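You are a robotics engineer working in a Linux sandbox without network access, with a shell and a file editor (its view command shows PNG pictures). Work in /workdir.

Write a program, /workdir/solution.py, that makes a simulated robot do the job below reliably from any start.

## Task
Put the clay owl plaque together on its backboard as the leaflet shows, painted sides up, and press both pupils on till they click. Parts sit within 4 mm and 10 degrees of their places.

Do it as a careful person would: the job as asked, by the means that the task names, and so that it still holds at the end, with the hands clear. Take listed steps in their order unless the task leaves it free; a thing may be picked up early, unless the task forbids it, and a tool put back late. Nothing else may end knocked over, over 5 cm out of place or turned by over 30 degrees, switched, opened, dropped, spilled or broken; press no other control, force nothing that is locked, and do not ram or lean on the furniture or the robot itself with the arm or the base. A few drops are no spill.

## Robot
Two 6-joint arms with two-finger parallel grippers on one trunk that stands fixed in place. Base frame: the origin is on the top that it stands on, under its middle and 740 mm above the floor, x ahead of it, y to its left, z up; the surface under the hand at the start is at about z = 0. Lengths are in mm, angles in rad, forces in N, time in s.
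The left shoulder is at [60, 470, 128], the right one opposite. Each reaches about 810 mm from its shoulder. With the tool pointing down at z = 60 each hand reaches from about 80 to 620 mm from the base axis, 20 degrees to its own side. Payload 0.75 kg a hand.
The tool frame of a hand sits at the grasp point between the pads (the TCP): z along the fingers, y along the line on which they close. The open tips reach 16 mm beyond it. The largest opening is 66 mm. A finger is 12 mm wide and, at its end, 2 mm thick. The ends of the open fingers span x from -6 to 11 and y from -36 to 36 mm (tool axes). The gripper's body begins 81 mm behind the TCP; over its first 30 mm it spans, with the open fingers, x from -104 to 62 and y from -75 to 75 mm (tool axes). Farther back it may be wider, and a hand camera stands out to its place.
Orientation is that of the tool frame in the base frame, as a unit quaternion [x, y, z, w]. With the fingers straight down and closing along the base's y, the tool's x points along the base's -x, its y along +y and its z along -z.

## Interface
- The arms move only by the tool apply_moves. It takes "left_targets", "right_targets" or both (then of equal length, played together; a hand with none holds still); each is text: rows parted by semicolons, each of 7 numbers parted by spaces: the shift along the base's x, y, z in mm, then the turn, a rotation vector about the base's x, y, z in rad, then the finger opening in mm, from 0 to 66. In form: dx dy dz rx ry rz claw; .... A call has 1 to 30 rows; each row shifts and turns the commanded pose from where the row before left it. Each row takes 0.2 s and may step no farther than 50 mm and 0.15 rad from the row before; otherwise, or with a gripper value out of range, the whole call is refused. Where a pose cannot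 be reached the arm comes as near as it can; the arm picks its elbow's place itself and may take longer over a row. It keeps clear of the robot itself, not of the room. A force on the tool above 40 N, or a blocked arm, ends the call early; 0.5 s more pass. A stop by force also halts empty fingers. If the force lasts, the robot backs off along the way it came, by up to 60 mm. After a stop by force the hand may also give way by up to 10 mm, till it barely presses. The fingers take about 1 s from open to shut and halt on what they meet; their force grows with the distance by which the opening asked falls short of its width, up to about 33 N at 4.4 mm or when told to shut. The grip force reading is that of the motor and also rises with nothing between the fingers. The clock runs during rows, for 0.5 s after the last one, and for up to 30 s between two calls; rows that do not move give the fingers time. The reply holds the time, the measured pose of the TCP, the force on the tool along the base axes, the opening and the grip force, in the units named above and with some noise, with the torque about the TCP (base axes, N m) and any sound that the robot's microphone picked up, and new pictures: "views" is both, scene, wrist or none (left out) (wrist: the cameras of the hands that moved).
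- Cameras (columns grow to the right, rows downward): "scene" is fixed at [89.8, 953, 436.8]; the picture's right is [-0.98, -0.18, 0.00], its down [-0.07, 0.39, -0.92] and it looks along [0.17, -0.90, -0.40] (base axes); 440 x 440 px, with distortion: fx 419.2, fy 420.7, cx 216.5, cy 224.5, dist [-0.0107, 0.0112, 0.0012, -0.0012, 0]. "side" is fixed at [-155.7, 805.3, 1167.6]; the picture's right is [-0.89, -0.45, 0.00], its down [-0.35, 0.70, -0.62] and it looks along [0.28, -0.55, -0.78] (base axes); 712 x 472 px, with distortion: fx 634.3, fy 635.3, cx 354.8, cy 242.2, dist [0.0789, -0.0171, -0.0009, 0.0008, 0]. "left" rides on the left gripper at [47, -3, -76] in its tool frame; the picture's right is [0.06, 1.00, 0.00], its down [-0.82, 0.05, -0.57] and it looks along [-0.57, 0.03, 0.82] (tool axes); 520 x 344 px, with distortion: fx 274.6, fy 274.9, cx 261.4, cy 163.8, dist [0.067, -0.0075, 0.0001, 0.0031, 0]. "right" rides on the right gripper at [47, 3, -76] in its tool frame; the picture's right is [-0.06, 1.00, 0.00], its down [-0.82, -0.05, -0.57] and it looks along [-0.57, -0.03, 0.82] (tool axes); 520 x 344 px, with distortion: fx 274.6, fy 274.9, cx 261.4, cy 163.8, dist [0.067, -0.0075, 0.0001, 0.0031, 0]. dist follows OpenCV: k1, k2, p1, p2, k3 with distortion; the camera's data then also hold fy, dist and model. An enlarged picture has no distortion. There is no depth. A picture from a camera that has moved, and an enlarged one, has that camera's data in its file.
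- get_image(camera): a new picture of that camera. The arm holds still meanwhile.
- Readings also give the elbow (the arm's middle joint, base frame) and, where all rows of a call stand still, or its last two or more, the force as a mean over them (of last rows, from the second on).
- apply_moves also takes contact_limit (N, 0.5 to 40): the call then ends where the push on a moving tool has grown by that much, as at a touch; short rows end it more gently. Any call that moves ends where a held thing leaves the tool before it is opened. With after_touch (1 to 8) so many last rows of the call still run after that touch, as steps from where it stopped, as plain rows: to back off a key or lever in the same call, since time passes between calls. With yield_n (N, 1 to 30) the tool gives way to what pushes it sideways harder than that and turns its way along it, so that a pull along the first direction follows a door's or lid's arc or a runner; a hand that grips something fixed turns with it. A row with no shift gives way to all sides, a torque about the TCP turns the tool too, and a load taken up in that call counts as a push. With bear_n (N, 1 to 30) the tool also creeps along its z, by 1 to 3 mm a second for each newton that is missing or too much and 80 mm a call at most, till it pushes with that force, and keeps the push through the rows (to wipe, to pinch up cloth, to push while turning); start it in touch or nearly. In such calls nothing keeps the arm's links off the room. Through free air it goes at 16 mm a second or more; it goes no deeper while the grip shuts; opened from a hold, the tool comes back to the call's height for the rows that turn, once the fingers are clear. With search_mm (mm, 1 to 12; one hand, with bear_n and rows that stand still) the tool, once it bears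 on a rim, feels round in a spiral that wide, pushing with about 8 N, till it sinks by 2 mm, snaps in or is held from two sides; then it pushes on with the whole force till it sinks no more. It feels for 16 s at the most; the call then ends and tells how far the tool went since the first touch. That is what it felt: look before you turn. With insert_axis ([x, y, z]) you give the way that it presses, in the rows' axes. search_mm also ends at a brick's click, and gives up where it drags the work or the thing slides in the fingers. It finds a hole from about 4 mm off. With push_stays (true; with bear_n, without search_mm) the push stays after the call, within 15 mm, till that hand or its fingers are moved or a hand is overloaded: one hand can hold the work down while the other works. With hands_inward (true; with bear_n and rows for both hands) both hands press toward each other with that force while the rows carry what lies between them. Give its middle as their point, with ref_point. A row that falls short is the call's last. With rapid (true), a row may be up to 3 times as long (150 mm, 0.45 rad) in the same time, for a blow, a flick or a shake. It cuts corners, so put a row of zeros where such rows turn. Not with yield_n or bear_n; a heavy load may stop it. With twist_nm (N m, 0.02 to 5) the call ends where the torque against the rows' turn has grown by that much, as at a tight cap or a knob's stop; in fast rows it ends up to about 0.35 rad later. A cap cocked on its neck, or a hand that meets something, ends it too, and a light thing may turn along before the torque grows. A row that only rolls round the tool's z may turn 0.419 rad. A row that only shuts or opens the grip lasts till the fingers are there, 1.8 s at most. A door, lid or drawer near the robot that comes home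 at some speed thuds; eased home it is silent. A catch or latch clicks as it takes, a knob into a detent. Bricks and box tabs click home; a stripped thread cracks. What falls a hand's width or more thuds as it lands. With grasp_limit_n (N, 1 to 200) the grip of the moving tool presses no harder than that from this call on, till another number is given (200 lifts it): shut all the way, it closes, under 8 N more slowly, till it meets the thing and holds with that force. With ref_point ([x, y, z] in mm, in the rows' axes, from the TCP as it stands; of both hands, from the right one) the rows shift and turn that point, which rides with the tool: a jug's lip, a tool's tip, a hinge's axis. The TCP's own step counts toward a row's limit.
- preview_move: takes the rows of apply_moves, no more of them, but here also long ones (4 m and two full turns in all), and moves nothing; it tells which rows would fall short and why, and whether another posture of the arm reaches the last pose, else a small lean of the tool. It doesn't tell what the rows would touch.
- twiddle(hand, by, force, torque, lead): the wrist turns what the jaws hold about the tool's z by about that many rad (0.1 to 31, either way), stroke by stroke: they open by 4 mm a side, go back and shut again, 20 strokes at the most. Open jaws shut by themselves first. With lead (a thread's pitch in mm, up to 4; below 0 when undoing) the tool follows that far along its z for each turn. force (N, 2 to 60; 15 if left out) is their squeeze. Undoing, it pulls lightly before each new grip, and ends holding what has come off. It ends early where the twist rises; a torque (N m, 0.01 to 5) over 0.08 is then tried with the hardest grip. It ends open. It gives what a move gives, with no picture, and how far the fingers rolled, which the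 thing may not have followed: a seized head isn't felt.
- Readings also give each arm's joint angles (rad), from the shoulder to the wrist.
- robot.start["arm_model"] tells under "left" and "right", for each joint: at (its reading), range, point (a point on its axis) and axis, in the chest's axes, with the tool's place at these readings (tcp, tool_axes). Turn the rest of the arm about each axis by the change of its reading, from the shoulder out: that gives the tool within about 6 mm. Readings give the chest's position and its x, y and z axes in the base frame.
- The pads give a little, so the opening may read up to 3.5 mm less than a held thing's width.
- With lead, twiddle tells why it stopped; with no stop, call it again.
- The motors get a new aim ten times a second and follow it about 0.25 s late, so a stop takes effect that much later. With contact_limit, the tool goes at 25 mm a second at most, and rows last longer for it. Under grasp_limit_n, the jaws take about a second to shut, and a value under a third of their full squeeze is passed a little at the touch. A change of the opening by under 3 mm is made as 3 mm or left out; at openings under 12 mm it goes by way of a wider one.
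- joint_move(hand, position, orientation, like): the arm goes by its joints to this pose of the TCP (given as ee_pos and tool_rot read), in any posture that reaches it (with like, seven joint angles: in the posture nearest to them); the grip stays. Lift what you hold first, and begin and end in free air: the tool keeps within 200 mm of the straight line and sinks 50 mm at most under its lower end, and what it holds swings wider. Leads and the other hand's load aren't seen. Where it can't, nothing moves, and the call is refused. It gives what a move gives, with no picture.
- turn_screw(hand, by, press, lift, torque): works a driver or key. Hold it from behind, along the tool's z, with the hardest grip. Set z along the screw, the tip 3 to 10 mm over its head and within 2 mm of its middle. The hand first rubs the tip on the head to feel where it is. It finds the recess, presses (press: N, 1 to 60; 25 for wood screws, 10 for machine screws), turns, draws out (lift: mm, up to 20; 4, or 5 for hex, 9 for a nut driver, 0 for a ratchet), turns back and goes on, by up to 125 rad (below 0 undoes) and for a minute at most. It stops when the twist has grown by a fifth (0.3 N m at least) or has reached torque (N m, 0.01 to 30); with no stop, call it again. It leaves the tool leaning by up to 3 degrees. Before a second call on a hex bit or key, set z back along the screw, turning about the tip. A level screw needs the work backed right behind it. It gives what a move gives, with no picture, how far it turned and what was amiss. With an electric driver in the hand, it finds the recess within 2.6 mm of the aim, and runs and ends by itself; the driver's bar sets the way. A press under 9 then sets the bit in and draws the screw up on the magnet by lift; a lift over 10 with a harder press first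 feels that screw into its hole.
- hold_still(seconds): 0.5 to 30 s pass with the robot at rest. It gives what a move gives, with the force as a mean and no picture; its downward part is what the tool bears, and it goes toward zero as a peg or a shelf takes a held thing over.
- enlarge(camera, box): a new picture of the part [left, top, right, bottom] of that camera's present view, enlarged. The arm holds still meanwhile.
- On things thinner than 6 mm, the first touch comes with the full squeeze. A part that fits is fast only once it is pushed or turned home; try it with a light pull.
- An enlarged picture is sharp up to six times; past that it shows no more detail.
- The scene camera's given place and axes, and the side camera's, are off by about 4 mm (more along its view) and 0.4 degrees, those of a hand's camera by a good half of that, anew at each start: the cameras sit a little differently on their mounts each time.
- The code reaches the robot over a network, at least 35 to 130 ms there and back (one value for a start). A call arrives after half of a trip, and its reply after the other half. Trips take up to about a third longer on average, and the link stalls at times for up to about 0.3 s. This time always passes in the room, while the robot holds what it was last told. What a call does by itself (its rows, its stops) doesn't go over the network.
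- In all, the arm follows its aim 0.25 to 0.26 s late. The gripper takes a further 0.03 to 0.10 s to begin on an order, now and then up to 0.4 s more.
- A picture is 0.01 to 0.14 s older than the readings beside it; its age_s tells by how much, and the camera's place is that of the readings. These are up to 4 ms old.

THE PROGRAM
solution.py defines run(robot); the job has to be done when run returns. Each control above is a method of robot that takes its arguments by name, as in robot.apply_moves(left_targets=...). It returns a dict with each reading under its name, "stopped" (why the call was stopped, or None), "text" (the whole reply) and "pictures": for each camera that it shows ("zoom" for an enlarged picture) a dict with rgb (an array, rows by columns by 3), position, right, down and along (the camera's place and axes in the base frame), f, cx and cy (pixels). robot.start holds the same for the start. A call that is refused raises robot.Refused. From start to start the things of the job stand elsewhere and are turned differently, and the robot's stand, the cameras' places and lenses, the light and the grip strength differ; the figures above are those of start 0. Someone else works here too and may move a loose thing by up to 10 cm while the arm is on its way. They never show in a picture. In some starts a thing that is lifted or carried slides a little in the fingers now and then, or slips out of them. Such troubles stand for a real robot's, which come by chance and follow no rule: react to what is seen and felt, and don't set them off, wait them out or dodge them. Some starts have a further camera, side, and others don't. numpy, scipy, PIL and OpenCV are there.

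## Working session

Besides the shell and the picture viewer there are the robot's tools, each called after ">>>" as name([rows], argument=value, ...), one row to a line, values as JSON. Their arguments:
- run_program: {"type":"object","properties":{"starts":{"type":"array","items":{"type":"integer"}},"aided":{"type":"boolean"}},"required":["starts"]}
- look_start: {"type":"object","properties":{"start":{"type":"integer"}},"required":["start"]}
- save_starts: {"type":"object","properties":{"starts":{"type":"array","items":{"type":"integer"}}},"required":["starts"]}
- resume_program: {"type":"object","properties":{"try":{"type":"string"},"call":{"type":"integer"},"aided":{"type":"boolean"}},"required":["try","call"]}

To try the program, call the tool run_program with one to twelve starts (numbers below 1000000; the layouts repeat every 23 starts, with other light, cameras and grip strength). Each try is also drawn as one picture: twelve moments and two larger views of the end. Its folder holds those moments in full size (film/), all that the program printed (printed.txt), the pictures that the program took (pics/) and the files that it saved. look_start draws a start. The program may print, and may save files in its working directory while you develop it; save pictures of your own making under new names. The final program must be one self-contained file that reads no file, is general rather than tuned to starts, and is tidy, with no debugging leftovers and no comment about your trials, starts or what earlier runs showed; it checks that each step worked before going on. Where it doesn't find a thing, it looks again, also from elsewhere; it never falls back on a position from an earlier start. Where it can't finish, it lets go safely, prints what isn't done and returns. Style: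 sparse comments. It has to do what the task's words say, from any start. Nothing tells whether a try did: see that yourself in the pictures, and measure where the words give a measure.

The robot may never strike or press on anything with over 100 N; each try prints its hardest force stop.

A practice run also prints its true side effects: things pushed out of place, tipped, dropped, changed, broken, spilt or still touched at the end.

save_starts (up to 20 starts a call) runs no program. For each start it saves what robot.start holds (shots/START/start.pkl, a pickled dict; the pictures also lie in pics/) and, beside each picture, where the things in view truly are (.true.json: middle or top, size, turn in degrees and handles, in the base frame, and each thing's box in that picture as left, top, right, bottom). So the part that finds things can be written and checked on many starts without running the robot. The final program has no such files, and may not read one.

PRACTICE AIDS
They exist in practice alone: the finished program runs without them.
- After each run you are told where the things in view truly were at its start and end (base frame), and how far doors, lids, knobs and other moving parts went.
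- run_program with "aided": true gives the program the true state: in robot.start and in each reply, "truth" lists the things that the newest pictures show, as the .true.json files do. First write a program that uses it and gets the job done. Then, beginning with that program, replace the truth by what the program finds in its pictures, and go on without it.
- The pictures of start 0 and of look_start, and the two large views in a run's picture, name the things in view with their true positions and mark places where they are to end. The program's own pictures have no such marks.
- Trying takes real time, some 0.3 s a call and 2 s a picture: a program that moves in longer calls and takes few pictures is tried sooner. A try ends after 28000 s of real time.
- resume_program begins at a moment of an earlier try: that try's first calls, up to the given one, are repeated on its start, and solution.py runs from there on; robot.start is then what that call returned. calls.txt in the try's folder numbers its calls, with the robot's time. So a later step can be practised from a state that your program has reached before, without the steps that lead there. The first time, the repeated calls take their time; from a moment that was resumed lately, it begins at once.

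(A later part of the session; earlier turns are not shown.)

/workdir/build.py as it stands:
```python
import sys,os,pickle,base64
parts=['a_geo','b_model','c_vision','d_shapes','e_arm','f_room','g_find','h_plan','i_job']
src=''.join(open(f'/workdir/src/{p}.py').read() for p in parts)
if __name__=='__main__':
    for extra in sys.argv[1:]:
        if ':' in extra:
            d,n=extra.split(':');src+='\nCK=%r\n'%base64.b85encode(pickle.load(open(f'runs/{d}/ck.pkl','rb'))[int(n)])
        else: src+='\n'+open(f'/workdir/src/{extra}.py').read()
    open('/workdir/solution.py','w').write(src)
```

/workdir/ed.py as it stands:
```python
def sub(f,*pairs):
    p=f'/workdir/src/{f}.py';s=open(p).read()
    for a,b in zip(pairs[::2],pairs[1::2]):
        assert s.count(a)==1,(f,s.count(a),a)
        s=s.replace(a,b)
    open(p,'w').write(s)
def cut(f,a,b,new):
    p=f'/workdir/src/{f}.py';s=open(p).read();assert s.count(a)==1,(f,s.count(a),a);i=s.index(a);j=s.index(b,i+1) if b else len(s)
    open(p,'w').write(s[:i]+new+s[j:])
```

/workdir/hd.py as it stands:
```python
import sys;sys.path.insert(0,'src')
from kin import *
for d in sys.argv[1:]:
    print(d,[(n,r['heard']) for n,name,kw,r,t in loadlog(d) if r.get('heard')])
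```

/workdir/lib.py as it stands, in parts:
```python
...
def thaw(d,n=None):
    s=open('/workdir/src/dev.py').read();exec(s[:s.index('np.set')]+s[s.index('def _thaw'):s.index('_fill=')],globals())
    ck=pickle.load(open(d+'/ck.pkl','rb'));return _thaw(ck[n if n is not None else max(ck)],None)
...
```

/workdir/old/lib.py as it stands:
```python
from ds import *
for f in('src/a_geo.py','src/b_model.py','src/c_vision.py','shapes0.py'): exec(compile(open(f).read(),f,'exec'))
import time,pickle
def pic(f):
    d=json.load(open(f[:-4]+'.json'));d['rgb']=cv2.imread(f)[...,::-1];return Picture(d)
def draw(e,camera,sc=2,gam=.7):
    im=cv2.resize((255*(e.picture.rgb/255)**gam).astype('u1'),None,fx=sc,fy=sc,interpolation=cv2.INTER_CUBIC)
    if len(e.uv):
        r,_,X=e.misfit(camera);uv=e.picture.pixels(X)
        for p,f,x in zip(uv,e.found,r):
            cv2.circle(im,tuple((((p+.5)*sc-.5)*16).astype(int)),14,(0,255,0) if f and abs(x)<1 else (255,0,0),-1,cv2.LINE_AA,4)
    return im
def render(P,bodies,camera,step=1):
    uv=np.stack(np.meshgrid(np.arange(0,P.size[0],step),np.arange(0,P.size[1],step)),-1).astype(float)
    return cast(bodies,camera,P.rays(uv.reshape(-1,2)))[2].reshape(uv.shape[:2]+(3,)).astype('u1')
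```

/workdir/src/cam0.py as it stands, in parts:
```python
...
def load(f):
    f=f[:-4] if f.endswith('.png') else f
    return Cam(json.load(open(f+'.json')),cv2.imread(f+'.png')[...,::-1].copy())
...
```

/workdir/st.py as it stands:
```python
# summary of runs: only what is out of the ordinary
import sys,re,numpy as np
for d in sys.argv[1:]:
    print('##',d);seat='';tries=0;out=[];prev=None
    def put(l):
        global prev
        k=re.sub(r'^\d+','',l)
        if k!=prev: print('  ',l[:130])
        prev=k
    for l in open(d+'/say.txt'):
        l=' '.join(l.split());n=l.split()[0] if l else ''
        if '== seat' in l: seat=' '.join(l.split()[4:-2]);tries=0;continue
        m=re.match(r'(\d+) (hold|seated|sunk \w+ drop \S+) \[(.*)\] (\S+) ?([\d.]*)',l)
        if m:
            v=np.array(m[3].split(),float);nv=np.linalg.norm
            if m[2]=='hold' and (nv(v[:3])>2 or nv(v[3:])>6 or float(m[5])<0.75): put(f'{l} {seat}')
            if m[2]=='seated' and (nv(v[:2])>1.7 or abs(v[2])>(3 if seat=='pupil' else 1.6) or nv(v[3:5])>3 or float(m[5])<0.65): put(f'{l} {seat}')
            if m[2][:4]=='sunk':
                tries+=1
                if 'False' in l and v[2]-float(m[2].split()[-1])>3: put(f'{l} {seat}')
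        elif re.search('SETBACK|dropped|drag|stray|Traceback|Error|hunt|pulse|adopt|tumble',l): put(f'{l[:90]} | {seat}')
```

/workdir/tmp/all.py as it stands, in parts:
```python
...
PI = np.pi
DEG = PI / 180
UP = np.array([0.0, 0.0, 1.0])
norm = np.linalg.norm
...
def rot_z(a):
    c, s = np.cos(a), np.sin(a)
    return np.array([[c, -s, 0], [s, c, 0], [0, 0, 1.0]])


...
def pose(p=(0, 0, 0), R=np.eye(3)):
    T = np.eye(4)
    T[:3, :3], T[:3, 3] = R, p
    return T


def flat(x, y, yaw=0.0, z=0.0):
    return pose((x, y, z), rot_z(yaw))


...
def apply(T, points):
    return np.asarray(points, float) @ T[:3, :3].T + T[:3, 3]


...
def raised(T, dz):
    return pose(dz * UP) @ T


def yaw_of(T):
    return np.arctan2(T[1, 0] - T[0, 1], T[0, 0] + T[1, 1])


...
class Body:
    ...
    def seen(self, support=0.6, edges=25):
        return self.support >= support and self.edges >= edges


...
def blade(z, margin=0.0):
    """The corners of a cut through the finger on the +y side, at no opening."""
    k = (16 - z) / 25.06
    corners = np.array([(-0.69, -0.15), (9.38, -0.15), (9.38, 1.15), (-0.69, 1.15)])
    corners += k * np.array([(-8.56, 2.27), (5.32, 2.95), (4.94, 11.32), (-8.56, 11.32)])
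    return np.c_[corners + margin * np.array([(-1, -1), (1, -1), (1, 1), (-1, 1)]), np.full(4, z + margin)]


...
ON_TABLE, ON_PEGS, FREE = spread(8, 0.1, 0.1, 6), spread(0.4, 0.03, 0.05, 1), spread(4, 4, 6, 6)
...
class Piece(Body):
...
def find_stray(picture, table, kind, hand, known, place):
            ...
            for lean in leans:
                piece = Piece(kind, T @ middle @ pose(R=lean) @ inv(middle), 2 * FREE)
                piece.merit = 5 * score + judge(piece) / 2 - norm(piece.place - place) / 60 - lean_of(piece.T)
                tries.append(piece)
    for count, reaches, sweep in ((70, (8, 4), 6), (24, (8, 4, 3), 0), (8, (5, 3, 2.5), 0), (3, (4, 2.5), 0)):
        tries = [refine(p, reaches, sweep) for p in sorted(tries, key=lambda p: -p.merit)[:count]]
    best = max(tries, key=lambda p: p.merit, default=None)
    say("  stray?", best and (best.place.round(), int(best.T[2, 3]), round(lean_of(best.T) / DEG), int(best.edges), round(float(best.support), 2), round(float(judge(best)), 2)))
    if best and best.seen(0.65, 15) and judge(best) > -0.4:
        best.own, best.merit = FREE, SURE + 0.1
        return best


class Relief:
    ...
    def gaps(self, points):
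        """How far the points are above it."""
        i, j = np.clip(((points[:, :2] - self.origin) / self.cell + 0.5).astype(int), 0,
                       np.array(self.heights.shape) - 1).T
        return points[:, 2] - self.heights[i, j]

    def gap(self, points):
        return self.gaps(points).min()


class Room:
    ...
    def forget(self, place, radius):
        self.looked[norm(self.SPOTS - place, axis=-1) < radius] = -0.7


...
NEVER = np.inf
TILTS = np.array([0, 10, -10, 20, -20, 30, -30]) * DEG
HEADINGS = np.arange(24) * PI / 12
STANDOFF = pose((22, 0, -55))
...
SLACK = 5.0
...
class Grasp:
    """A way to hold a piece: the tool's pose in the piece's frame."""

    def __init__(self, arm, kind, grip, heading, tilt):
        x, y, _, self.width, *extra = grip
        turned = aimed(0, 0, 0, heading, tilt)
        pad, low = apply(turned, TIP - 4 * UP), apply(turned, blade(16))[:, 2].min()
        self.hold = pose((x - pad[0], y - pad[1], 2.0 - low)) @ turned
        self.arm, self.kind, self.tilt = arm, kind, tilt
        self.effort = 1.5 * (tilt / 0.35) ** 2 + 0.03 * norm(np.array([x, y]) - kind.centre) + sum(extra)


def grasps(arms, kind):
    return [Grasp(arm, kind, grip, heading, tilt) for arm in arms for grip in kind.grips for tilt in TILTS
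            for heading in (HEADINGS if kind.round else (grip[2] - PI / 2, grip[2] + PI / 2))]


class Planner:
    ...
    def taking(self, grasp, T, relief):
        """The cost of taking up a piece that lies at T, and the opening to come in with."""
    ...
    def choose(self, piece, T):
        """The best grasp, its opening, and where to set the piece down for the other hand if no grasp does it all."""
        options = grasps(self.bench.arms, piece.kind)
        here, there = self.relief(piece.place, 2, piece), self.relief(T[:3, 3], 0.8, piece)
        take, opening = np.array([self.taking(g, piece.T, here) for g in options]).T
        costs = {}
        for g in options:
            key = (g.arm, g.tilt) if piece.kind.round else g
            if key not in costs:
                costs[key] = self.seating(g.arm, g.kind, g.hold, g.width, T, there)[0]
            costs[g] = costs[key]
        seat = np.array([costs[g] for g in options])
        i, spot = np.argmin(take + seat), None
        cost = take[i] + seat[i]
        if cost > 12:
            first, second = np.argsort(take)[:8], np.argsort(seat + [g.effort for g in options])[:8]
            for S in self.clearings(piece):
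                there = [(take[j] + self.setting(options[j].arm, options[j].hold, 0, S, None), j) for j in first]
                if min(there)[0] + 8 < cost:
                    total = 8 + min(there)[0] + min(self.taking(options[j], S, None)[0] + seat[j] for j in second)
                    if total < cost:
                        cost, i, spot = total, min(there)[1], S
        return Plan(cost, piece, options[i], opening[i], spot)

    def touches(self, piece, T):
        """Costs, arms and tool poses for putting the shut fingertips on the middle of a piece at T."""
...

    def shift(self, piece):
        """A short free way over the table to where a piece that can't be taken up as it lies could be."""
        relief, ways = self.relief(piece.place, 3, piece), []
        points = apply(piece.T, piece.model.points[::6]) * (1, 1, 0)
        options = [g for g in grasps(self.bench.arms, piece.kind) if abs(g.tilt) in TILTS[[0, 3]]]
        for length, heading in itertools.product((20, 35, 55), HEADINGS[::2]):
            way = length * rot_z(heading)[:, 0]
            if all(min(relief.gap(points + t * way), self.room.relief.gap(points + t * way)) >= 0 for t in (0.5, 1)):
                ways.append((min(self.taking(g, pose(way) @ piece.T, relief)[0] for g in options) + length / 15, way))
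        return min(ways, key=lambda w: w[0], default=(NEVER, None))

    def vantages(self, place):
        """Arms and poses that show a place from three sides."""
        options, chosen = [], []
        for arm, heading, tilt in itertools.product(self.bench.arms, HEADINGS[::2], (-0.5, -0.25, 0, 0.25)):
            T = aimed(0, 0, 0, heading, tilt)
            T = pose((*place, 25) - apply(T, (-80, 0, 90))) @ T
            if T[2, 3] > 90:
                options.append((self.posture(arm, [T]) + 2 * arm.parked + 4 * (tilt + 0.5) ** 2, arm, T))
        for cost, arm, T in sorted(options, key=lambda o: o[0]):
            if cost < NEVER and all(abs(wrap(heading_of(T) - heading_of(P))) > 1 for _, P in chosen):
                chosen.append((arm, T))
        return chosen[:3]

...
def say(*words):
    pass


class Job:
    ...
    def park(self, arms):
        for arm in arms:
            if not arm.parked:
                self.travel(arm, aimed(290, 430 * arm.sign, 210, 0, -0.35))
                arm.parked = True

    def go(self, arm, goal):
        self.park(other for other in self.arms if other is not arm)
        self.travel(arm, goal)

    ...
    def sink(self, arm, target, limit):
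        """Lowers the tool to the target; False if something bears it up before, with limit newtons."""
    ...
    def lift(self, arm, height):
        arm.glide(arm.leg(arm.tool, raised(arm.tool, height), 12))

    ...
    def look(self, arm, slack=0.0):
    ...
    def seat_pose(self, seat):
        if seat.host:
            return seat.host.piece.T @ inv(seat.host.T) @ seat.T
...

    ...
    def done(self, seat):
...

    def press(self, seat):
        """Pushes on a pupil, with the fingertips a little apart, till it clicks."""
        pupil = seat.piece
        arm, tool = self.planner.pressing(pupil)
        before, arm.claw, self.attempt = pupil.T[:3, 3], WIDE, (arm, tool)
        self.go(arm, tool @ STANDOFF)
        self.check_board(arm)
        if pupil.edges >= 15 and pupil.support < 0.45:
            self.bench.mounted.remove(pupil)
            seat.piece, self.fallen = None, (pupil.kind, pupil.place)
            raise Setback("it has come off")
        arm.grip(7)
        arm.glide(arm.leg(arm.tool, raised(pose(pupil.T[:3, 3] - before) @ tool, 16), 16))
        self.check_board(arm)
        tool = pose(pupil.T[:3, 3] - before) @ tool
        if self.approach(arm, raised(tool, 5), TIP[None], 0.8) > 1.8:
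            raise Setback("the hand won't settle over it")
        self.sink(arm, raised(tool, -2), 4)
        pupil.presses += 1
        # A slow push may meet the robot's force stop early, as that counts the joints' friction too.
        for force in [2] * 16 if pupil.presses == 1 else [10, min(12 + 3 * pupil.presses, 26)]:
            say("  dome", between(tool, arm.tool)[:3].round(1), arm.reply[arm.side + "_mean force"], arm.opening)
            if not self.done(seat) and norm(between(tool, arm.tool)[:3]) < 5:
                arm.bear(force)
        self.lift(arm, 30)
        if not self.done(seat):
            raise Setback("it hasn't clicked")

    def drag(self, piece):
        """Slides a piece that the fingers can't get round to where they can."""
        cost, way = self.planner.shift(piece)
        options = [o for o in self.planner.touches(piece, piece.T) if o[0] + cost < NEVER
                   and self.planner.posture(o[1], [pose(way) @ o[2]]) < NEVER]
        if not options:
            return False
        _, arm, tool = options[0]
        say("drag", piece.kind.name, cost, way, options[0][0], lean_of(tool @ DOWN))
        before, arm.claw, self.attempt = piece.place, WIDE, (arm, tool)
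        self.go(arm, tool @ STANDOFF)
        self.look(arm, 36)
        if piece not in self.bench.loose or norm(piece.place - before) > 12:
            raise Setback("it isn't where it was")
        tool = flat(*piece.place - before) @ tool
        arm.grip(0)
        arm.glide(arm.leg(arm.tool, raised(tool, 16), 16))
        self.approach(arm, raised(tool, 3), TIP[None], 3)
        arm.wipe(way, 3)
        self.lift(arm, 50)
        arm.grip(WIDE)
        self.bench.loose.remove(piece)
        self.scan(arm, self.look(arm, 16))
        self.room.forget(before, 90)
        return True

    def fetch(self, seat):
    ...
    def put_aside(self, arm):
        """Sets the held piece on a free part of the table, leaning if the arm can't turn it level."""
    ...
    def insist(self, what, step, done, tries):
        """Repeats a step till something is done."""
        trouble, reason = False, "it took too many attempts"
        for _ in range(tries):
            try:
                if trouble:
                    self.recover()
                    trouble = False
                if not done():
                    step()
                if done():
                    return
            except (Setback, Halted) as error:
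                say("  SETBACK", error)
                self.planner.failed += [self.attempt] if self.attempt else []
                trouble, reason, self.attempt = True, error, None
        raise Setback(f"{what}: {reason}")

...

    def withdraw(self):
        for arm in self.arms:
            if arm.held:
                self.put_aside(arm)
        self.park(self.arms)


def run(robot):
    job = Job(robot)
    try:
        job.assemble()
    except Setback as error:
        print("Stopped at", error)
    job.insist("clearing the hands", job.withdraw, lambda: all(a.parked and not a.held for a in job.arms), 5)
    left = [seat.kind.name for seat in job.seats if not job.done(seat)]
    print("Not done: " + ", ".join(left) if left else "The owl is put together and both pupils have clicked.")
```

View /workdir/tmp/a.png

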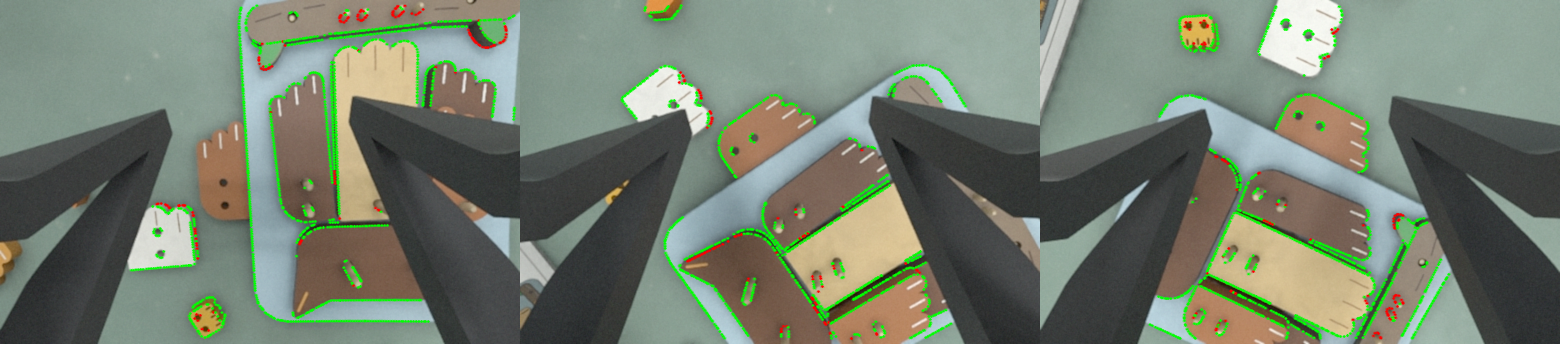

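```bash
cd /workdir && cat > tmp/e1.py <<'E'
from ed import *
sub('g_find','best.seen(0.65, 15) and judge','best.seen(0.8, 15) and judge')
sub('h_plan','''    """A way to hold a piece: the tool's pose in the piece's frame."""

    def __init__(self, arm, kind, grip, heading, tilt):''','''    """A way to hold a piece: the tool's pose in the piece's frame, with the fingertips some height over its sole."""

    def __init__(self, arm, kind, grip, heading, tilt, height):''',
'2.0 - low','height - low',
'''        self.effort = 1.5 * (tilt / 0.35) ** 2 + 0.03 * norm(np.array([x, y]) - kind.centre) + sum(extra)
''','''        self.effort = 1.5 * (tilt / 0.35) ** 2 + 0.03 * norm((x, y) - kind.centre) + sum(extra) + 1.5 * (height - 2)
''','''def grasps(arms, kind):
    return [Grasp(arm, kind, grip, heading, tilt) for arm in arms for grip in kind.grips for tilt in TILTS
            for heading in (HEADINGS if kind.round else (grip[2] - PI / 2, grip[2] + PI / 2))]
''','''def grasps(arms, piece):
    kind, heights = piece.kind, (2, 5) if piece.own is FREE else (2,)
    return [Grasp(arm, kind, grip, heading, tilt, height)
            for arm, grip, tilt, height in itertools.product(arms, kind.grips, TILTS, heights)
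            for heading in (HEADINGS if kind.round else (grip[2] - PI / 2, grip[2] + PI / 2))]
''','options = grasps(self.bench.arms, piece.kind)\n','options = grasps(self.bench.arms, piece)\n',
'key = (g.arm, g.tilt) if piece.kind.round else g','key = (g.arm, g.tilt, round(g.hold[2, 3], 1)) if piece.kind.round else g')
cut('h_plan','    def shift(self, piece):','    def vantages','''    def shift(self, piece):
        """A short free way along which to slide a piece that can't be taken up as it lies, and what it leads to."""
        ground, relief, ways = self.relief(piece.place, 0, piece), self.relief(piece.place, 3, piece), []
        sole = apply(piece.T, piece.kind.sole)
        options = [g for g in grasps(self.bench.arms, piece) if abs(g.tilt) in TILTS[[0, 3]]]
        for length, heading in itertools.product((20, 35, 55, 80), HEADINGS[::2]):
            way, T = length * rot_z(heading)[:, 0], flat(*piece.place, yaw_of(piece.T)) @ flat(*-piece.kind.centre)
            passed = np.vstack([sole + t * way for t in np.linspace(0.1, 1, 10)])
            if min(ground.gap(passed), self.room.relief.gap(passed)) > min(0, ground.gap(sole)) - 2:
                under = -ground.gaps(apply(pose(way) @ T, piece.kind.sole))
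                T = pose(way + under.max() * UP) @ T
                cost = min(40, *(self.taking(g, T, relief)[0] for g in options))
                ways.append((cost + length / 15 + 12 * np.mean(under < under.max() - 1), way))
        return min(ways, key=lambda w: w[0], default=(NEVER, None))

''')
sub('i_job','''        self.room.forget(before, 90)
        return True
''','''        self.fallen = piece.kind, before + way[:2]
        self.room.forget(before, 90)
        return True
''','''        self.go(arm, tool @ STANDOFF)
        self.look(arm, 36)
        if piece not in''','''        self.go(arm, raised(tool @ STANDOFF, 10))
        self.look(arm, 36)
        if piece not in''')
cut('i_job','def run(robot):',None,'''def run(robot):
    job = Job(robot)
    for stage in (job.assemble, job.withdraw):
        try:
            stage()
        except Exception as error:
            print("Stopped at", error)
            say(traceback.format_exc())
    left = [seat.kind.name for seat in job.seats if not job.done(seat)]
    print("Not done: " + ", ".join(left) if left else "The owl is put together and both pupils have clicked.")
''')
cut('i_job','    def withdraw(self):','def run(robot)','''    def clear(self):
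        for arm in self.arms:
            if arm.held:
                self.put_aside(arm)
        self.park(self.arms)

    def withdraw(self):
        """Lets go of what is held and takes the hands away."""
        try:
            self.insist("clearing the hands", self.clear, lambda: all(a.parked and not a.held for a in self.arms), 5)
        finally:
            for arm in self.arms:
                if arm.held:
                    self.sink(arm, raised(arm.tool, -apply(arm.tool @ arm.held.T, arm.held.kind.sole)[:, 2].min()), 4)
                    arm.grip(arm.opening + 2 * SLACK)
                    self.lift(arm, 60)


''')
sub('i_job','except (Setback, Halted) as error:','except (Setback, Halted, self.active.robot.Refused) as error:')
E
PYTHONPATH=. python3 tmp/e1.py && cat > t15.py <<'E'
from lk import *
S=pickle.load(open('tmp/strays.pkl','rb'))
for (d,n),(name,T,known) in S.items():
    if n in (67,305,307,264,358,495,555,325,387): continue
    ck=pickle.load(open(f'runs/{d}/ck.pkl','rb'));J=thaw('runs/'+d,max(k for k in ck if k<=n))
    kinds={s.kind.name:s.kind for s in J.seats};seat=next(s for s in J.seats if s.kind.name==name and not s.piece)
    J.bench.loose=[Piece(kinds[a],P) for a,P,w in known if w=='loose'];p=Piece(kinds[name],T,FREE if T[2,3]>3 else ON_TABLE);J.bench.loose.append(p)
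    t=time.time();plan=J.planner.choose(p,J.seat_pose(seat));print(d,n,name,round(plan.cost,1),plan.grasp.arm.side,round(plan.grasp.tilt/DEG),plan.opening,'low',apply(plan.grasp.hold,blade(16))[:,2].min().round(),plan.spot is not None,round(time.time()-t,1),end=' ')
    t=time.time();c,w=J.planner.shift(p);print('| shift',round(c,1),w,[round(o[0],1) for o in J.planner.touches(p,p.T)[:1]],round(time.time()-t,1))
E
python3 t15.py
```

```text
021_start1 65 long left wing 0.3 left 0 60.0 low 2.0 False 0.2 | shift 1.7 [20.  0.  0.] [np.float64(0.0)] 1.2
021_start1 303 medium right wing 2.2 right 0 49.0 low 2.0 False 0.1 | shift 2.5 [-17.5 -30.3   0. ] [np.float64(0.0)] 1.0
021_start6 261 medium right wing 16.3 right 30 46.0 low 5.0 False 0.5 | shift 3.9 [-27.5 -47.6   0. ] [np.float64(0.0)] 0.8
021_start7 257 medium left wing 0.2 right 0 60.0 low 2.0 False 0.2 | shift 4.5 [ 17.3 -10.    0. ] [np.float64(0.0)] 2.0
021_start7 355 medium breast piece 7.4 right 0 66.0 low 2.0 False 0.2 | shift inf None [np.float64(0.0)] 0.2
021_start7 493 foot 0.1 right 0 45.0 low 2.0 False 0.1 | shift 1.4 [-17.3  10.    0. ] [np.float64(0.0)] 1.2
021_start7 553 face 3.1 right -10 59.0 low 2.0 False 0.4 | shift 12.1 [ -0. -55.   0.] [np.float64(0.0)] 0.9
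021_start8 61 long left wing 0.7 right 10 60.0 low 2.0 False 0.2 | shift 3.0 [20.  0.  0.] [np.float64(0.0)] 1.4
021_start8 124 long right wing 0.3 right 0 60.0 low 2.0 False 0.1 | shift 1.7 [-17.3  10.    0. ] [np.float64(0.0)] 1.1
021_start8 186 long breast piece 3.0 right 0 66.0 low 2.0 False 0.2 | shift 9.4 [-27.5 -47.6   0. ] [np.float64(0.0)] 1.8
021_start8 322 medium left wing 2.6 left -10 49.0 low 2.0 False 0.2 | shift 2.5 [ 0. 35.  0.] [np.float64(0.0)] 1.3
021_start8 383 medium right wing inf left 0 66.0 low 2.0 False 1.0 | shift 2.0 [-10.  -17.3   0. ] [np.float64(0.0)] 0.5
```

```bash
cd /workdir && cat > tmp/e1.py <<'E'
from ed import *
sub('h_plan','''            way, T = length * rot_z(heading)[:, 0], flat(*piece.place, yaw_of(piece.T)) @ flat(*-piece.kind.centre)
''','''            way = length * rot_z(yaw_of(self.bench.board.T) + heading)[:, 0]
''','''                under = -ground.gaps(apply(pose(way) @ T, piece.kind.sole))
                T = pose(way + under.max() * UP) @ T
                cost = min(40, *(self.taking(g, T, relief)[0] for g in options))
''','''                T = flat(*piece.place + way[:2], yaw_of(piece.T)) @ flat(*-piece.kind.centre)
                under = -ground.gaps(apply(T, piece.kind.sole))
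                cost = min(40, *(self.taking(g, raised(T, under.max()), relief)[0] for g in options))
''')
E
PYTHONPATH=. python3 tmp/e1.py && python3 t15.py | cut -c1-150 && python3 build.py dev && python3 -c "import ast;ast.parse(open('solution.py').read())"
```

```text
021_start1 65 long left wing 0.3 left 0 60.0 low 2.0 False 0.2 | shift 1.7 [20.  0.  0.] [np.float64(0.0)] 1.2
021_start1 303 medium right wing 2.2 right 0 49.0 low 2.0 False 0.1 | shift 2.5 [  0. -35.   0.] [np.float64(0.0)] 1.0
021_start6 261 medium right wing 16.3 right 30 46.0 low 5.0 False 0.4 | shift 3.9 [-28.7 -46.9   0. ] [np.float64(0.0)] 0.8
021_start7 257 medium left wing 0.2 right 0 60.0 low 2.0 False 0.2 | shift 4.5 [17.4 -9.9  0. ] [np.float64(0.0)] 1.9
021_start7 355 medium breast piece 7.4 right 0 66.0 low 2.0 False 0.2 | shift inf None [np.float64(0.0)] 0.2
021_start7 493 foot 0.1 right 0 45.0 low 2.0 False 0.1 | shift 1.4 [-17.4   9.9   0. ] [np.float64(0.0)] 1.2
021_start7 553 face 3.1 right -10 59.0 low 2.0 False 0.4 | shift 12.1 [  0.2 -55.    0. ] [np.float64(0.0)] 0.9
021_start8 61 long left wing 0.7 right 10 60.0 low 2.0 False 0.2 | shift 3.0 [20.  0.  0.] [np.float64(0.0)] 1.3
021_start8 124 long right wing 0.3 right 0 60.0 low 2.0 False 0.1 | shift 1.7 [-17.3  10.    0. ] [np.float64(0.0)] 1.0
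021_start8 186 long breast piece 3.0 right 0 66.0 low 2.0 False 0.2 | shift 9.4 [-27.5 -47.6   0. ] [np.float64(0.0)] 1.8
021_start8 322 medium left wing 2.6 left -10 49.0 low 2.0 False 0.2 | shift 2.5 [ 0. 35.  0.] [np.float64(0.0)] 1.2
021_start8 383 medium right wing inf left 0 66.0 low 2.0 False 0.9 | shift 2.0 [-10.  -17.3   0. ] [np.float64(0.0)] 0.5
```

>>> run_program(starts=[1,3,6,7,8,9])

```text
start 1: the program ran to its end; ended at 1256 s after 750 calls; force stops 0; side effects: none; picture: runs/022_start1/film.png
truly, at the start (base frame, mm): plaque backboard middle [335.0, -10.0, 26.0], turned -90.0 degrees; long breast piece middle [244.0, 157.0, 5.0], turned -94.0 degrees; medium breast piece middle [509.0, 222.0, 5.0], turned -177.0 degrees; short breast piece middle [524.0, -424.0, 5.0], turned 39.0 degrees; long left wing middle [269.0, 381.0, 5.0], turned 26.0 degrees; medium left wing middle [288.0, 251.0, 5.0], turned -168.0 degrees; short left wing middle [145.0, -84.0, 5.0], turned 0.0 degrees; long right wing middle [232.0, -171.0, 5.0], turned -91.0 degrees; medium right wing middle [368.0, -167.0, 5.0], turned -78.0 degrees; short right wing middle [159.0, -277.0, 5.0], turned 15.0 degrees; owl head middle [544.0, 367.0, 5.0], turned -135.0 degrees; owl face middle [446.0, -300.0, 10.0], turned -32.0 degrees; owl beak middle [241.0, -325.0, 7.0], turned -72.0 degrees; eye ring middle [298.0, -235.0, 5.0], turned -22.0 degrees; eye ring middle [336.0, -375.0, 5.0], turned 161.0 degrees; clay branch middle [392.0, 333.0, 10.0], turned -97.0 degrees
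truly, at the end (base frame, mm): plaque backboard middle [336.0, -9.0, 26.0], turned -90.0 degrees; long breast piece middle [317.0, -9.0, 19.0], turned -90.0 degrees; medium breast piece middle [335.0, -9.0, 29.0], turned -90.0 degrees; short breast piece middle [354.0, -10.0, 39.0], turned -86.0 degrees; long left wing middle [326.0, 45.0, 19.0], turned -93.0 degrees; medium left wing middle [341.0, 44.0, 29.0], turned -93.0 degrees; short left wing middle [354.0, 43.0, 39.0], turned -91.0 degrees; long right wing middle [326.0, -63.0, 19.0], turned -86.0 degrees; medium right wing middle [341.0, -62.0, 29.0], turned -86.0 degrees; short right wing middle [355.0, -62.0, 39.0], turned -90.0 degrees; owl head middle [421.0, -9.0, 19.0], turned -90.0 degrees; owl face middle [411.0, -9.0, 34.0], turned -89.0 degrees; owl beak middle [395.0, -10.0, 41.0], turned -90.0 degrees; eye ring middle [414.0, -33.0, 39.0], turned -131.0 degrees; eye ring middle [414.0, 15.0, 39.0], turned 57.0 degrees; clay branch middle [242.0, -9.0, 24.0], turned -90.0 degrees
The owl is put together and both pupils have clicked.

start 3: the program ran to its end; ended at 1844 s after 1068 calls; force stops 0; side effects: none; picture: runs/022_start3/film.png
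truly, at the start (base frame, mm): plaque backboard middle [399.0, 44.0, 26.0], turned -95.0 degrees; long breast piece middle [162.0, 78.0, 5.0], turned -93.0 degrees; medium breast piece middle [467.0, 256.0, 5.0], turned -1.0 degrees; short breast piece middle [548.0, -268.0, 5.0], turned -174.0 degrees; long left wing middle [116.0, 210.0, 5.0], turned 164.0 degrees; medium left wing middle [222.0, 404.0, 5.0], turned -174.0 degrees; short left wing middle [236.0, 253.0, 5.0], turned -50.0 degrees; long right wing middle [360.0, -142.0, 5.0], turned -15.0 degrees; medium right wing middle [173.0, -16.0, 5.0], turned 11.0 degrees; short right wing middle [143.0, -300.0, 5.0], turned -73.0 degrees; owl head middle [496.0, 377.0, 5.0], turned -17.0 degrees; owl face middle [462.0, -169.0, 10.0], turned 130.0 degrees; owl beak middle [276.0, -150.0, 7.0], turned -180.0 degrees; eye ring middle [340.0, -266.0, 5.0], turned 94.0 degrees; eye ring middle [338.0, -317.0, 5.0], turned -76.0 degrees; clay branch middle [376.0, 355.0, 10.0], turned -88.0 degrees
truly, at the end (base frame, mm): plaque backboard middle [400.0, 42.0, 26.0], turned -96.0 degrees; long breast piece middle [381.0, 45.0, 19.0], turned -98.0 degrees; medium breast piece middle [400.0, 42.0, 29.0], turned -97.0 degrees; short breast piece middle [418.0, 39.0, 39.0], turned -97.0 degrees; long left wing middle [396.0, 97.0, 19.0], turned -100.0 degrees; medium left wing middle [411.0, 94.0, 29.0], turned -98.0 degrees; short left wing middle [424.0, 91.0, 39.0], turned -97.0 degrees; long right wing middle [384.0, -10.0, 19.0], turned -93.0 degrees; medium right wing middle [399.0, -11.0, 29.0], turned -95.0 degrees; short right wing middle [413.0, -12.0, 39.0], turned -94.0 degrees; owl head middle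 [484.0, 33.0, 19.0], turned -96.0 degrees; owl face middle [475.0, 34.0, 34.0], turned -98.0 degrees; owl beak middle [460.0, 35.0, 41.0], turned -98.0 degrees; eye ring middle [475.0, 9.0, 39.0], turned -16.0 degrees; eye ring middle [482.0, 57.0, 39.0], turned -39.0 degrees; clay branch middle [306.0, 52.0, 24.0], turned -96.0 degrees
Stopped at pupil: held like this, it can't be set on
Stopped at clearing the hands: there is no place to set it down
Not done: pupil, pupil

start 6: the program ran to its end; ended at 1179 s after 690 calls; force stops 0; side effects: none; picture: runs/022_start6/film.png
truly, at the start (base frame, mm): plaque backboard middle [327.0, 28.0, 26.0], turned -91.0 degrees; long breast piece middle [310.0, 231.0, 5.0], turned -74.0 degrees; medium breast piece middle [456.0, 201.0, 5.0], turned 107.0 degrees; short breast piece middle [432.0, -124.0, 5.0], turned 178.0 degrees; long left wing middle [132.0, 238.0, 5.0], turned 25.0 degrees; medium left wing middle [352.0, 354.0, 5.0], turned 120.0 degrees; short left wing middle [226.0, 324.0, 5.0], turned 88.0 degrees; long right wing middle [268.0, -110.0, 5.0], turned -90.0 degrees; medium right wing middle [302.0, -231.0, 5.0], turned 95.0 degrees; short right wing middle [461.0, -228.0, 5.0], turned 83.0 degrees; owl head middle [456.0, 337.0, 5.0], turned 89.0 degrees; owl face middle [565.0, -175.0, 10.0], turned -28.0 degrees; owl beak middle [124.0, -48.0, 7.0], turned -150.0 degrees; eye ring middle [167.0, -313.0, 5.0], turned -57.0 degrees; eye ring middle [242.0, -427.0, 5.0], turned -4.0 degrees; clay branch middle [276.0, 474.0, 10.0], turned 19.0 degrees
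truly, at the end (base frame, mm): plaque backboard middle [327.0, 29.0, 26.0], turned -91.0 degrees; long breast piece middle [307.0, 28.0, 19.0], turned -90.0 degrees; medium breast piece middle [327.0, 29.0, 29.0], turned -91.0 degrees; short breast piece middle [345.0, 28.0, 39.0], turned -91.0 degrees; long left wing middle [318.0, 83.0, 19.0], turned -95.0 degrees; medium left wing middle [333.0, 81.0, 29.0], turned -91.0 degrees; short left wing middle [346.0, 80.0, 39.0], turned -91.0 degrees; long right wing middle [316.0, -24.0, 19.0], turned -89.0 degrees; medium right wing middle [330.0, -24.0, 29.0], turned -91.0 degrees; short right wing middle [345.0, -24.0, 39.0], turned -91.0 degrees; owl head middle [411.0, 27.0, 19.0], turned -91.0 degrees; owl face middle [401.0, 27.0, 34.0], turned -91.0 degrees; owl beak middle [386.0, 28.0, 41.0], turned -91.0 degrees; eye ring middle [405.0, 3.0, 39.0], turned -148.0 degrees; eye ring middle [406.0, 51.0, 39.0], turned 114.0 degrees; clay branch middle [232.0, 30.0, 24.0], turned -91.0 degrees
The owl is put together and both pupils have clicked.

start 7: the program ran to its end; ended at 1215 s after 715 calls; force stops 0; side effects: none; picture: runs/022_start7/film.png
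truly, at the start (base frame, mm): plaque backboard middle [285.0, -60.0, 26.0], turned -90.0 degrees; long breast piece middle [206.0, 106.0, 5.0], turned -85.0 degrees; medium breast piece middle [363.0, 106.0, 5.0], turned -93.0 degrees; short breast piece middle [327.0, -284.0, 5.0], turned -166.0 degrees; long left wing middle [115.0, 213.0, 5.0], turned -20.0 degrees; medium left wing middle [316.0, 403.0, 5.0], turned -146.0 degrees; short left wing middle [244.0, 203.0, 5.0], turned 14.0 degrees; long right wing middle [461.0, 54.0, 5.0], turned 176.0 degrees; medium right wing middle [234.0, -268.0, 5.0], turned 40.0 degrees; short right wing middle [414.0, -263.0, 5.0], turned -87.0 degrees; owl head middle [498.0, 273.0, 5.0], turned 132.0 degrees; owl face middle [239.0, -556.0, 10.0], turned 56.0 degrees; owl beak middle [97.0, -23.0, 7.0], turned 2.0 degrees; eye ring middle [281.0, -384.0, 5.0], turned 116.0 degrees; eye ring middle [205.0, -432.0, 5.0], turned 56.0 degrees; clay branch middle [344.0, 247.0, 10.0], turned -87.0 degrees
truly, at the end (base frame, mm): plaque backboard middle [285.0, -60.0, 26.0], turned -90.0 degrees; long breast piece middle [265.0, -61.0, 19.0], turned -89.0 degrees; medium breast piece middle [284.0, -60.0, 29.0], turned -90.0 degrees; short breast piece middle [303.0, -61.0, 39.0], turned -90.0 degrees; long left wing middle [275.0, -7.0, 19.0], turned -91.0 degrees; medium left wing middle [290.0, -7.0, 29.0], turned -93.0 degrees; short left wing middle [304.0, -8.0, 39.0], turned -90.0 degrees; long right wing middle [275.0, -112.0, 19.0], turned -90.0 degrees; medium right wing middle [290.0, -113.0, 29.0], turned -87.0 degrees; short right wing middle [304.0, -112.0, 39.0], turned -89.0 degrees; owl head middle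 [370.0, -60.0, 19.0], turned -90.0 degrees; owl face middle [360.0, -61.0, 34.0], turned -90.0 degrees; owl beak middle [344.0, -61.0, 41.0], turned -90.0 degrees; eye ring middle [363.0, -85.0, 39.0], turned 25.0 degrees; eye ring middle [363.0, -36.0, 39.0], turned -32.0 degrees; clay branch middle [191.0, -60.0, 24.0], turned -90.0 degrees
The owl is put together and both pupils have clicked.

start 8: the program ran to its end; ended at 1129 s after 672 calls; force stops 0; side effects: none; picture: runs/022_start8/film.png
truly, at the start (base frame, mm): plaque backboard middle [335.0, -60.0, 26.0], turned -90.0 degrees; long breast piece middle [255.0, 104.0, 5.0], turned -87.0 degrees; medium breast piece middle [393.0, 125.0, 5.0], turned -104.0 degrees; short breast piece middle [392.0, -236.0, 5.0], turned -88.0 degrees; long left wing middle [185.0, 325.0, 5.0], turned -3.0 degrees; medium left wing middle [71.0, 173.0, 5.0], turned 170.0 degrees; short left wing middle [264.0, 173.0, 5.0], turned -84.0 degrees; long right wing middle [512.0, -475.0, 5.0], turned 32.0 degrees; medium right wing middle [134.0, -118.0, 5.0], turned -112.0 degrees; short right wing middle [401.0, -380.0, 5.0], turned 118.0 degrees; owl head middle [573.0, 225.0, 5.0], turned 10.0 degrees; owl face middle [539.0, -345.0, 10.0], turned 117.0 degrees; owl beak middle [347.0, -301.0, 7.0], turned -88.0 degrees; eye ring middle [385.0, -513.0, 5.0], turned -177.0 degrees; eye ring middle [68.0, -183.0, 5.0], turned 88.0 degrees; clay branch middle [382.0, 293.0, 10.0], turned 21.0 degrees
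truly, at the end (base frame, mm): plaque backboard middle [335.0, -59.0, 26.0], turned -90.0 degrees; long breast piece middle [315.0, -59.0, 19.0], turned -89.0 degrees; medium breast piece middle [334.0, -58.0, 29.0], turned -92.0 degrees; short breast piece middle [354.0, -59.0, 39.0], turned -90.0 degrees; long left wing middle [325.0, -5.0, 19.0], turned -93.0 degrees; medium left wing middle [340.0, -6.0, 29.0], turned -93.0 degrees; short left wing middle [354.0, -7.0, 39.0], turned -90.0 degrees; long right wing middle [326.0, -112.0, 19.0], turned -88.0 degrees; medium right wing middle [341.0, -112.0, 29.0], turned -86.0 degrees; short right wing middle [354.0, -111.0, 39.0], turned -90.0 degrees; owl head middle [420.0, -58.0, 19.0], turned -90.0 degrees; owl face middle [411.0, -59.0, 34.0], turned -90.0 degrees; owl beak middle [395.0, -60.0, 41.0], turned -90.0 degrees; eye ring middle [414.0, -35.0, 39.0], turned -120.0 degrees; eye ring middle [414.0, -83.0, 39.0], turned -11.0 degrees; clay branch middle [241.0, -60.0, 24.0], turned -90.0 degrees
The owl is put together and both pupils have clicked.

start 9: the program ran to its end; ended at 1381 s after 818 calls; force stops 0; side effects: none; picture: runs/022_start9/film.png
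truly, at the start (base frame, mm): plaque backboard middle [336.0, 45.0, 26.0], turned -88.0 degrees; long breast piece middle [279.0, 205.0, 5.0], turned -88.0 degrees; medium breast piece middle [412.0, 199.0, 5.0], turned -89.0 degrees; short breast piece middle [321.0, -325.0, 5.0], turned -16.0 degrees; long left wing middle [305.0, 429.0, 5.0], turned -165.0 degrees; medium left wing middle [299.0, 301.0, 5.0], turned 54.0 degrees; short left wing middle [115.0, 279.0, 5.0], turned 50.0 degrees; long right wing middle [241.0, -285.0, 5.0], turned -179.0 degrees; medium right wing middle [254.0, -95.0, 5.0], turned -94.0 degrees; short right wing middle [546.0, -301.0, 5.0], turned -42.0 degrees; owl head middle [568.0, 353.0, 5.0], turned 54.0 degrees; owl face middle [373.0, -135.0, 10.0], turned 0.0 degrees; owl beak middle [146.0, -60.0, 7.0], turned 42.0 degrees; eye ring middle [517.0, -423.0, 5.0], turned -95.0 degrees; eye ring middle [114.0, -135.0, 5.0], turned -114.0 degrees; clay branch middle [414.0, 345.0, 10.0], turned -83.0 degrees
truly, at the end (base frame, mm): plaque backboard middle [337.0, 46.0, 26.0], turned -87.0 degrees; long breast piece middle [317.0, 44.0, 19.0], turned -86.0 degrees; medium breast piece middle [336.0, 46.0, 29.0], turned -87.0 degrees; short breast piece middle [356.0, 47.0, 39.0], turned -88.0 degrees; long left wing middle [325.0, 100.0, 19.0], turned -91.0 degrees; medium left wing middle [339.0, 98.0, 29.0], turned -88.0 degrees; short left wing middle [354.0, 99.0, 39.0], turned -89.0 degrees; long right wing middle [330.0, -8.0, 19.0], turned -84.0 degrees; medium right wing middle [344.0, -6.0, 29.0], turned -87.0 degrees; short right wing middle [358.0, -5.0, 39.0], turned -87.0 degrees; owl head middle [422.0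, 50.0, 19.0], turned -87.0 degrees; owl face middle [413.0, 49.0, 34.0], turned -87.0 degrees; owl beak middle [398.0, 48.0, 41.0], turned -87.0 degrees; eye ring middle [415.0, 73.0, 39.0], turned -32.0 degrees; eye ring middle [417.0, 26.0, 39.0], turned -110.0 degrees; clay branch middle [243.0, 42.0, 24.0], turned -87.0 degrees
Stopped at pupil: there is no place to set it down
Stopped at clearing the hands: there is no place to set it down
Not done: pupil, pupil
```

```bash
cd /workdir && python3 st.py runs/022_start{1,3,6,7,8,9} | awk 'length>0' | cut -c1-125 | awk '{k=$0; sub(/^ *[0-9]+ /,"",k); if(c[k]++<2) print}' | head -90; python3 hd.py runs/022_start*
```

```text
## runs/022_start1
   131 SETBACK it isn't where it was | branch
   170 hold [-0.3 -0. 4.6 0.4 -0. -0.2] 258 0.91 branch
   270 hold [-0.6 -0. 2. 0.1 -5.5 0. ] 155 0.98 medium right wing
   279 sunk False drop 0.0 [ 1. 0.4 18.4 -0.2 -0.2 -0.1] 6.8 medium right wing
   402 SETBACK stopped in row 6 (right hand): the held thing left the tool; the commanded pos | face
   403 dropped face [ 477. -315. 39.] | face
   405 hunt face [ 450. -301.] | face
   443 SETBACK it isn't where it was | short left wing
   448 drag short left wing 1.3370923225591758 [-17.3350729 9.97473046 0. ] 0.0 0.0 | short left wing
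   506 hold [-4.3 0.1 1.3 0.1 -0.8 0.8] 170 0.95 short right wing
   562 hold [0. 0. 0. 0. 0. 0.] 40 0.45 beak
   562 SETBACK it sits askew in the fingers | beak
   566 hold [ -0.9 -0.6 -2.6 9.4 -14.4 -8.9] 45 0.87 beak
## runs/022_start3
   358 seated [ 0.1 -0.1 0.1 0.2 -0.5 1.1] 97 0.61 foot
   589 SETBACK held like this, it can't be set on | eye ring
   671 SETBACK it has come off | pupil
   674 hunt pupil [483. 19.] | pupil
   676 stray? (array([482., -18.]), 26, 17, 14, 0.71, 0.0) | pupil
   676 hunt pupil [483. 19.] | pupil
   678 stray? (array([512., 3.]), 27, 14, 17, 0.71, 0.0) | pupil
   681 stray? (array([517., 36.]), 26, 24, 15, 0.87, 0.0) | pupil
   681 seated [ 32.4 18.5 -17.8 7.8 22.7 0. ] 15 0.87 pupil
   681 drag pupil 7.940736788681149 [11.41115853 16.42514721 0. ] 2.2380055331268385 0.523598 | pupil
   684 SETBACK it isn't where it was | pupil
   689 stray? (array([499., -14.]), 25, 16, 11, 0.73, 0.0) | pupil
   691 stray? (array([485., 18.]), 44, 0, 33, 0.85, -1.42) | pupil
   694 stray? (array([484., 21.]), 47, 71, 26, 0.85, -0.06) | pupil
   694 seated [-0.2 7. 3. 65.1 26.5 0. ] 26 0.85 pupil
   694 drag pupil 5.158670355417892 [-54.80780025 4.59402137 0. ] 2.2380055331268385 0.523598 | pupil
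   707 hunt pupil [429. 25.] | pupil
   710 stray? (array([480., 18.]), 55, 24, 40, 1.0, 0.0) | pupil
   710 seated [-2.3 1.6 11.9 23.6 -6. 0. ] 40 1.0 pupil
   713 SETBACK it isn't where it was | pupil
   716 hunt pupil [429. 25.] | pupil
   718 stray? (array([483., 19.]), 45, 1, 39, 0.95, -1.11) | pupil
   722 stray? (array([483., 19.]), 45, 3, 36, 1.0, -1.03) | pupil
   726 stray? (array([517., 17.]), 20, 0, 0, 0.0, 0.0) | pupil
   744 hold [ 0.1 0. -0.1 0.4 -0.1 -0.3] 34 0.71 pupil
   763 sunk False drop 0.0 [ 0. 0.6 10.7 0.4 -0.4 0. ] 23.69 pupil
   764 hold [-0.7 -0.1 -1.4 0.1 -0.5 -0.2] 36 0.5 pupil
   767 hold [-0.9 -0.2 1.7 3. 28.3 -0.5] 18 0.94 pupil
   767 SETBACK held like this, it can't be set on | pupil
   771 hold [ 0.5 0.4 -1.4 -3.1 -28.5 1. ] 30 0.93 pupil
   773 hold [ 0.1 -0. -0. -0.1 -0. 0.1] 36 0.64 pupil
   775 hold [ 0.1 -0. -0.2 -0.6 -1.2 0.2] 38 0.68 pupil
   794 sunk False drop 0.4 [ 0.6 0.4 12. 0.6 -0.6 -0.1] 19.1 pupil
   795 hold [-0.1 0.1 -0.1 -0.1 -0. 0.1] 39 0.54 pupil
   798 hold [0. 0. 0. 0. 0. 0.] 36 0.44 pupil
   798 SETBACK it sits askew in the fingers | pupil
   826 hold [ 6. -1. -8. 7. 8. 0.3] 38 0.87 pupil
   828 hold [-5.7 0.7 8.4 -3.8 -2.2 -0.2] 35 0.83 pupil
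   850 sunk False drop 0.0 [ 0. 0.3 12.3 -0.1 0.1 0.2] 13.43 pupil
   851 hold [ 1.5 -0.5 -0.6 6.5 11.8 0.3] 38 0.92 pupil
   852 SETBACK held like this, it can't be set on | pupil
   858 hold [-3.5 0.7 5.5 -6.5 -0.2 0.1] 41 1.0 pupil
   880 hold [-0.1 -0. 0.2 -0.1 0.3 0.2] 35 0.66 pupil
   902 sunk False drop 0.0 [ 0.7 -0.7 11.7 -0. -0.2 -0. ] 14.6 pupil
   906 hold [ 1.7 -0. -1.8 -0.3 3.6 -0.4] 30 0.93 pupil
   925 sunk False drop 1.8 [ 0. 0.1 10. -0.1 -0.1 0.2] 30.12 pupil
   926 hold [ 0.3 0.3 -0.2 -2.4 14.3 -0.9] 37 0.84 pupil
   933 hold [-1.4 -0.1 2. 1.1 -0.9 0.2] 40 0.9 pupil
   956 hold [-0.1 -0. -0.1 -0.1 -1.1 -0. ] 36 0.67 pupil
   958 hold [0. 0. 0. 0. 0. 0.] 30 0.47 pupil
   958 SETBACK it sits askew in the fingers | pupil
   964 hold [ 0.1 0. 0.6 0.7 46.2 -0.2] 23 0.96 pupil
   986 sunk False drop 2.2 [ 2. -1.7 12.1 -1.6 -1.4 0.2] 14.48 pupil
   987 hold [ 3.1 -0.5 -5. 1.6 14.8 -1.9] 36 0.81 pupil
   990 SETBACK the backboard isn't where it was | pupil
   1025 hold [-0.4 0.1 0.3 -0.8 -1.4 -0.3] 28 0.71 pupil
   1047 sunk False drop 0.0 [ 0.6 -0.8 8.3 -0.7 -0.8 0.2] 22.5 pupil
   1048 hold [ 0.9 -0.1 -3.8 -0.1 -0.6 0.2] 36 0.94 pupil
   1051 hold [ 3.4 -0.8 -3.2 -7.8 29. -1.8] 36 0.97 pupil
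   1051 Traceback (most recent call last): | pupil
   1051 SETBACK there is no place to set it down | pupil
   1068 Traceback (most recent call last): | pupil
## runs/022_start6
   469 hold [-3. 0. 1.2 0.3 -1.1 0.6] 173 0.94 short right wing
## runs/022_start7
   306 SETBACK it has moved | medium breast piece
   469 SETBACK the fingers have landed on something | short right wing
## runs/022_start8
   354 seated [-0.2 -0.2 0.4 -0.3 -0.2 0.4] 108 0.57 foot
   416 sunk False drop 0.0 [ 1.8 -2.5 9.4 -0.7 -0.9 0.3] 16.29 short left wing
   500 SETBACK it lies otherwise than planned for | beak
## runs/022_start9
   337 sunk False drop 0.0 [-0.2 0.3 9.9 0.5 -0.2 0.5] 13.07 foot
   540 seated [-0.1 -0.3 -0. 0.3 -0.6 -0.2] 85 0.53 beak
   643 SETBACK it has come off | pupil
runs/022_start1 [(702, 'snap'), (748, 'snap')]
runs/022_start3 [(761, 'snap')]
runs/022_start6 [(643, 'snap'), (688, 'snap')]
runs/022_start7 [(666, 'snap'), (713, 'snap')]
runs/022_start8 [(628, 'snap'), (670, 'snap')]
runs/022_start9 [(678, 'snap')]
```

```bash
cd /workdir && grep -B14 -m1 'has come off' runs/022_start3/say.txt | cut -c1-150; grep -B14 -m1 'has come off' runs/022_start9/say.txt | cut -c1-150; python3 lk.py runs/022_start3 pupil 3 668 671 2>&1 | tail -1; cp tmp/a.png tmp/b.png
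```

```text
643   gripped 15.6 of 17 miss [2.5 0.4 1. ]
645   look r []
645   hold [-0.3 -0.1  0.2  0.   0.  -0. ] 39 1.0
647   look r [('head', 83, 0.69), ('eye ring', 112, 0.73)]
647   hold [-0.  -0.1  0.4  0.6  0.5 -0.3] 35 1.0
649   look r [('head', 77, 0.66), ('eye ring', 119, 0.77), ('eye ring', 23, 0.78)]
649   hold [-0.1 -0.1  0.1  0.5 -0.  -0.3] 37 0.97
651   approach 2 0.4 1.3
663   sunk False drop 0.0 [ 2.   1.   1.3  1.6 -1.6 -0.3] 16.05
664   look r [('head', 102, 0.61), ('short rig', 24, 0.0), ('eye ring', 93, 0.66)]
664   hold [ 0.1  0.2 -0.4 -0.9 -0.1  0.6] 37 1.0
668   look r [('head', 71, 0.77), ('eye ring', 103, 0.72)]
668   seated [ 0.1  0.7  1.8 -0.3  0.3  0. ] 66 0.98
671   look l [('eye ring', 64, 0.78), ('pupil', 66, 0.11)]
671   SETBACK it has come off
620   gripped 15.6 of 17 miss [0.6 0.1 0.1]
622   look r []
622   hold [-0.1 -0.1  0.1  0.4 -1.1  0.2] 35 1.0
625   look r [('long left', 30, 0.77), ('long righ', 60, 0.65), ('medium br', 21, 0.76), ('beak', 43, 0.79)]
625   hold [-0.1 -0.1  0.2  0.6  0.   0.3] 31 1.0
627   look r [('long righ', 55, 0.45), ('medium le', 27, 0.74), ('medium br', 16, 0.75)]
627   hold [ 0.   0.  -0.1  0.   0.  -0. ] 24 0.88
630   approach 3 0.7 -0.1
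634   sunk False drop 0.0 [ 0.3 -0.1  1.6  0.2 -0.2 -0.1] 11.02
635   look r [('long righ', 55, 0.26), ('medium ri', 68, 0.5)]
635   hold [-0.1  0.   0.2 -0.3  0.1 -0.1] 35 1.0
639   look r [('long righ', 81, 0.79), ('long brea', 70, 0.64), ('beak', 61, 0.77)]
639   seated [-0.5 -0.4  1.7  0.3  0.8 -0. ] 53 1.0
643   look l [('pupil', 37, 0.43)]
643   SETBACK it has come off
```

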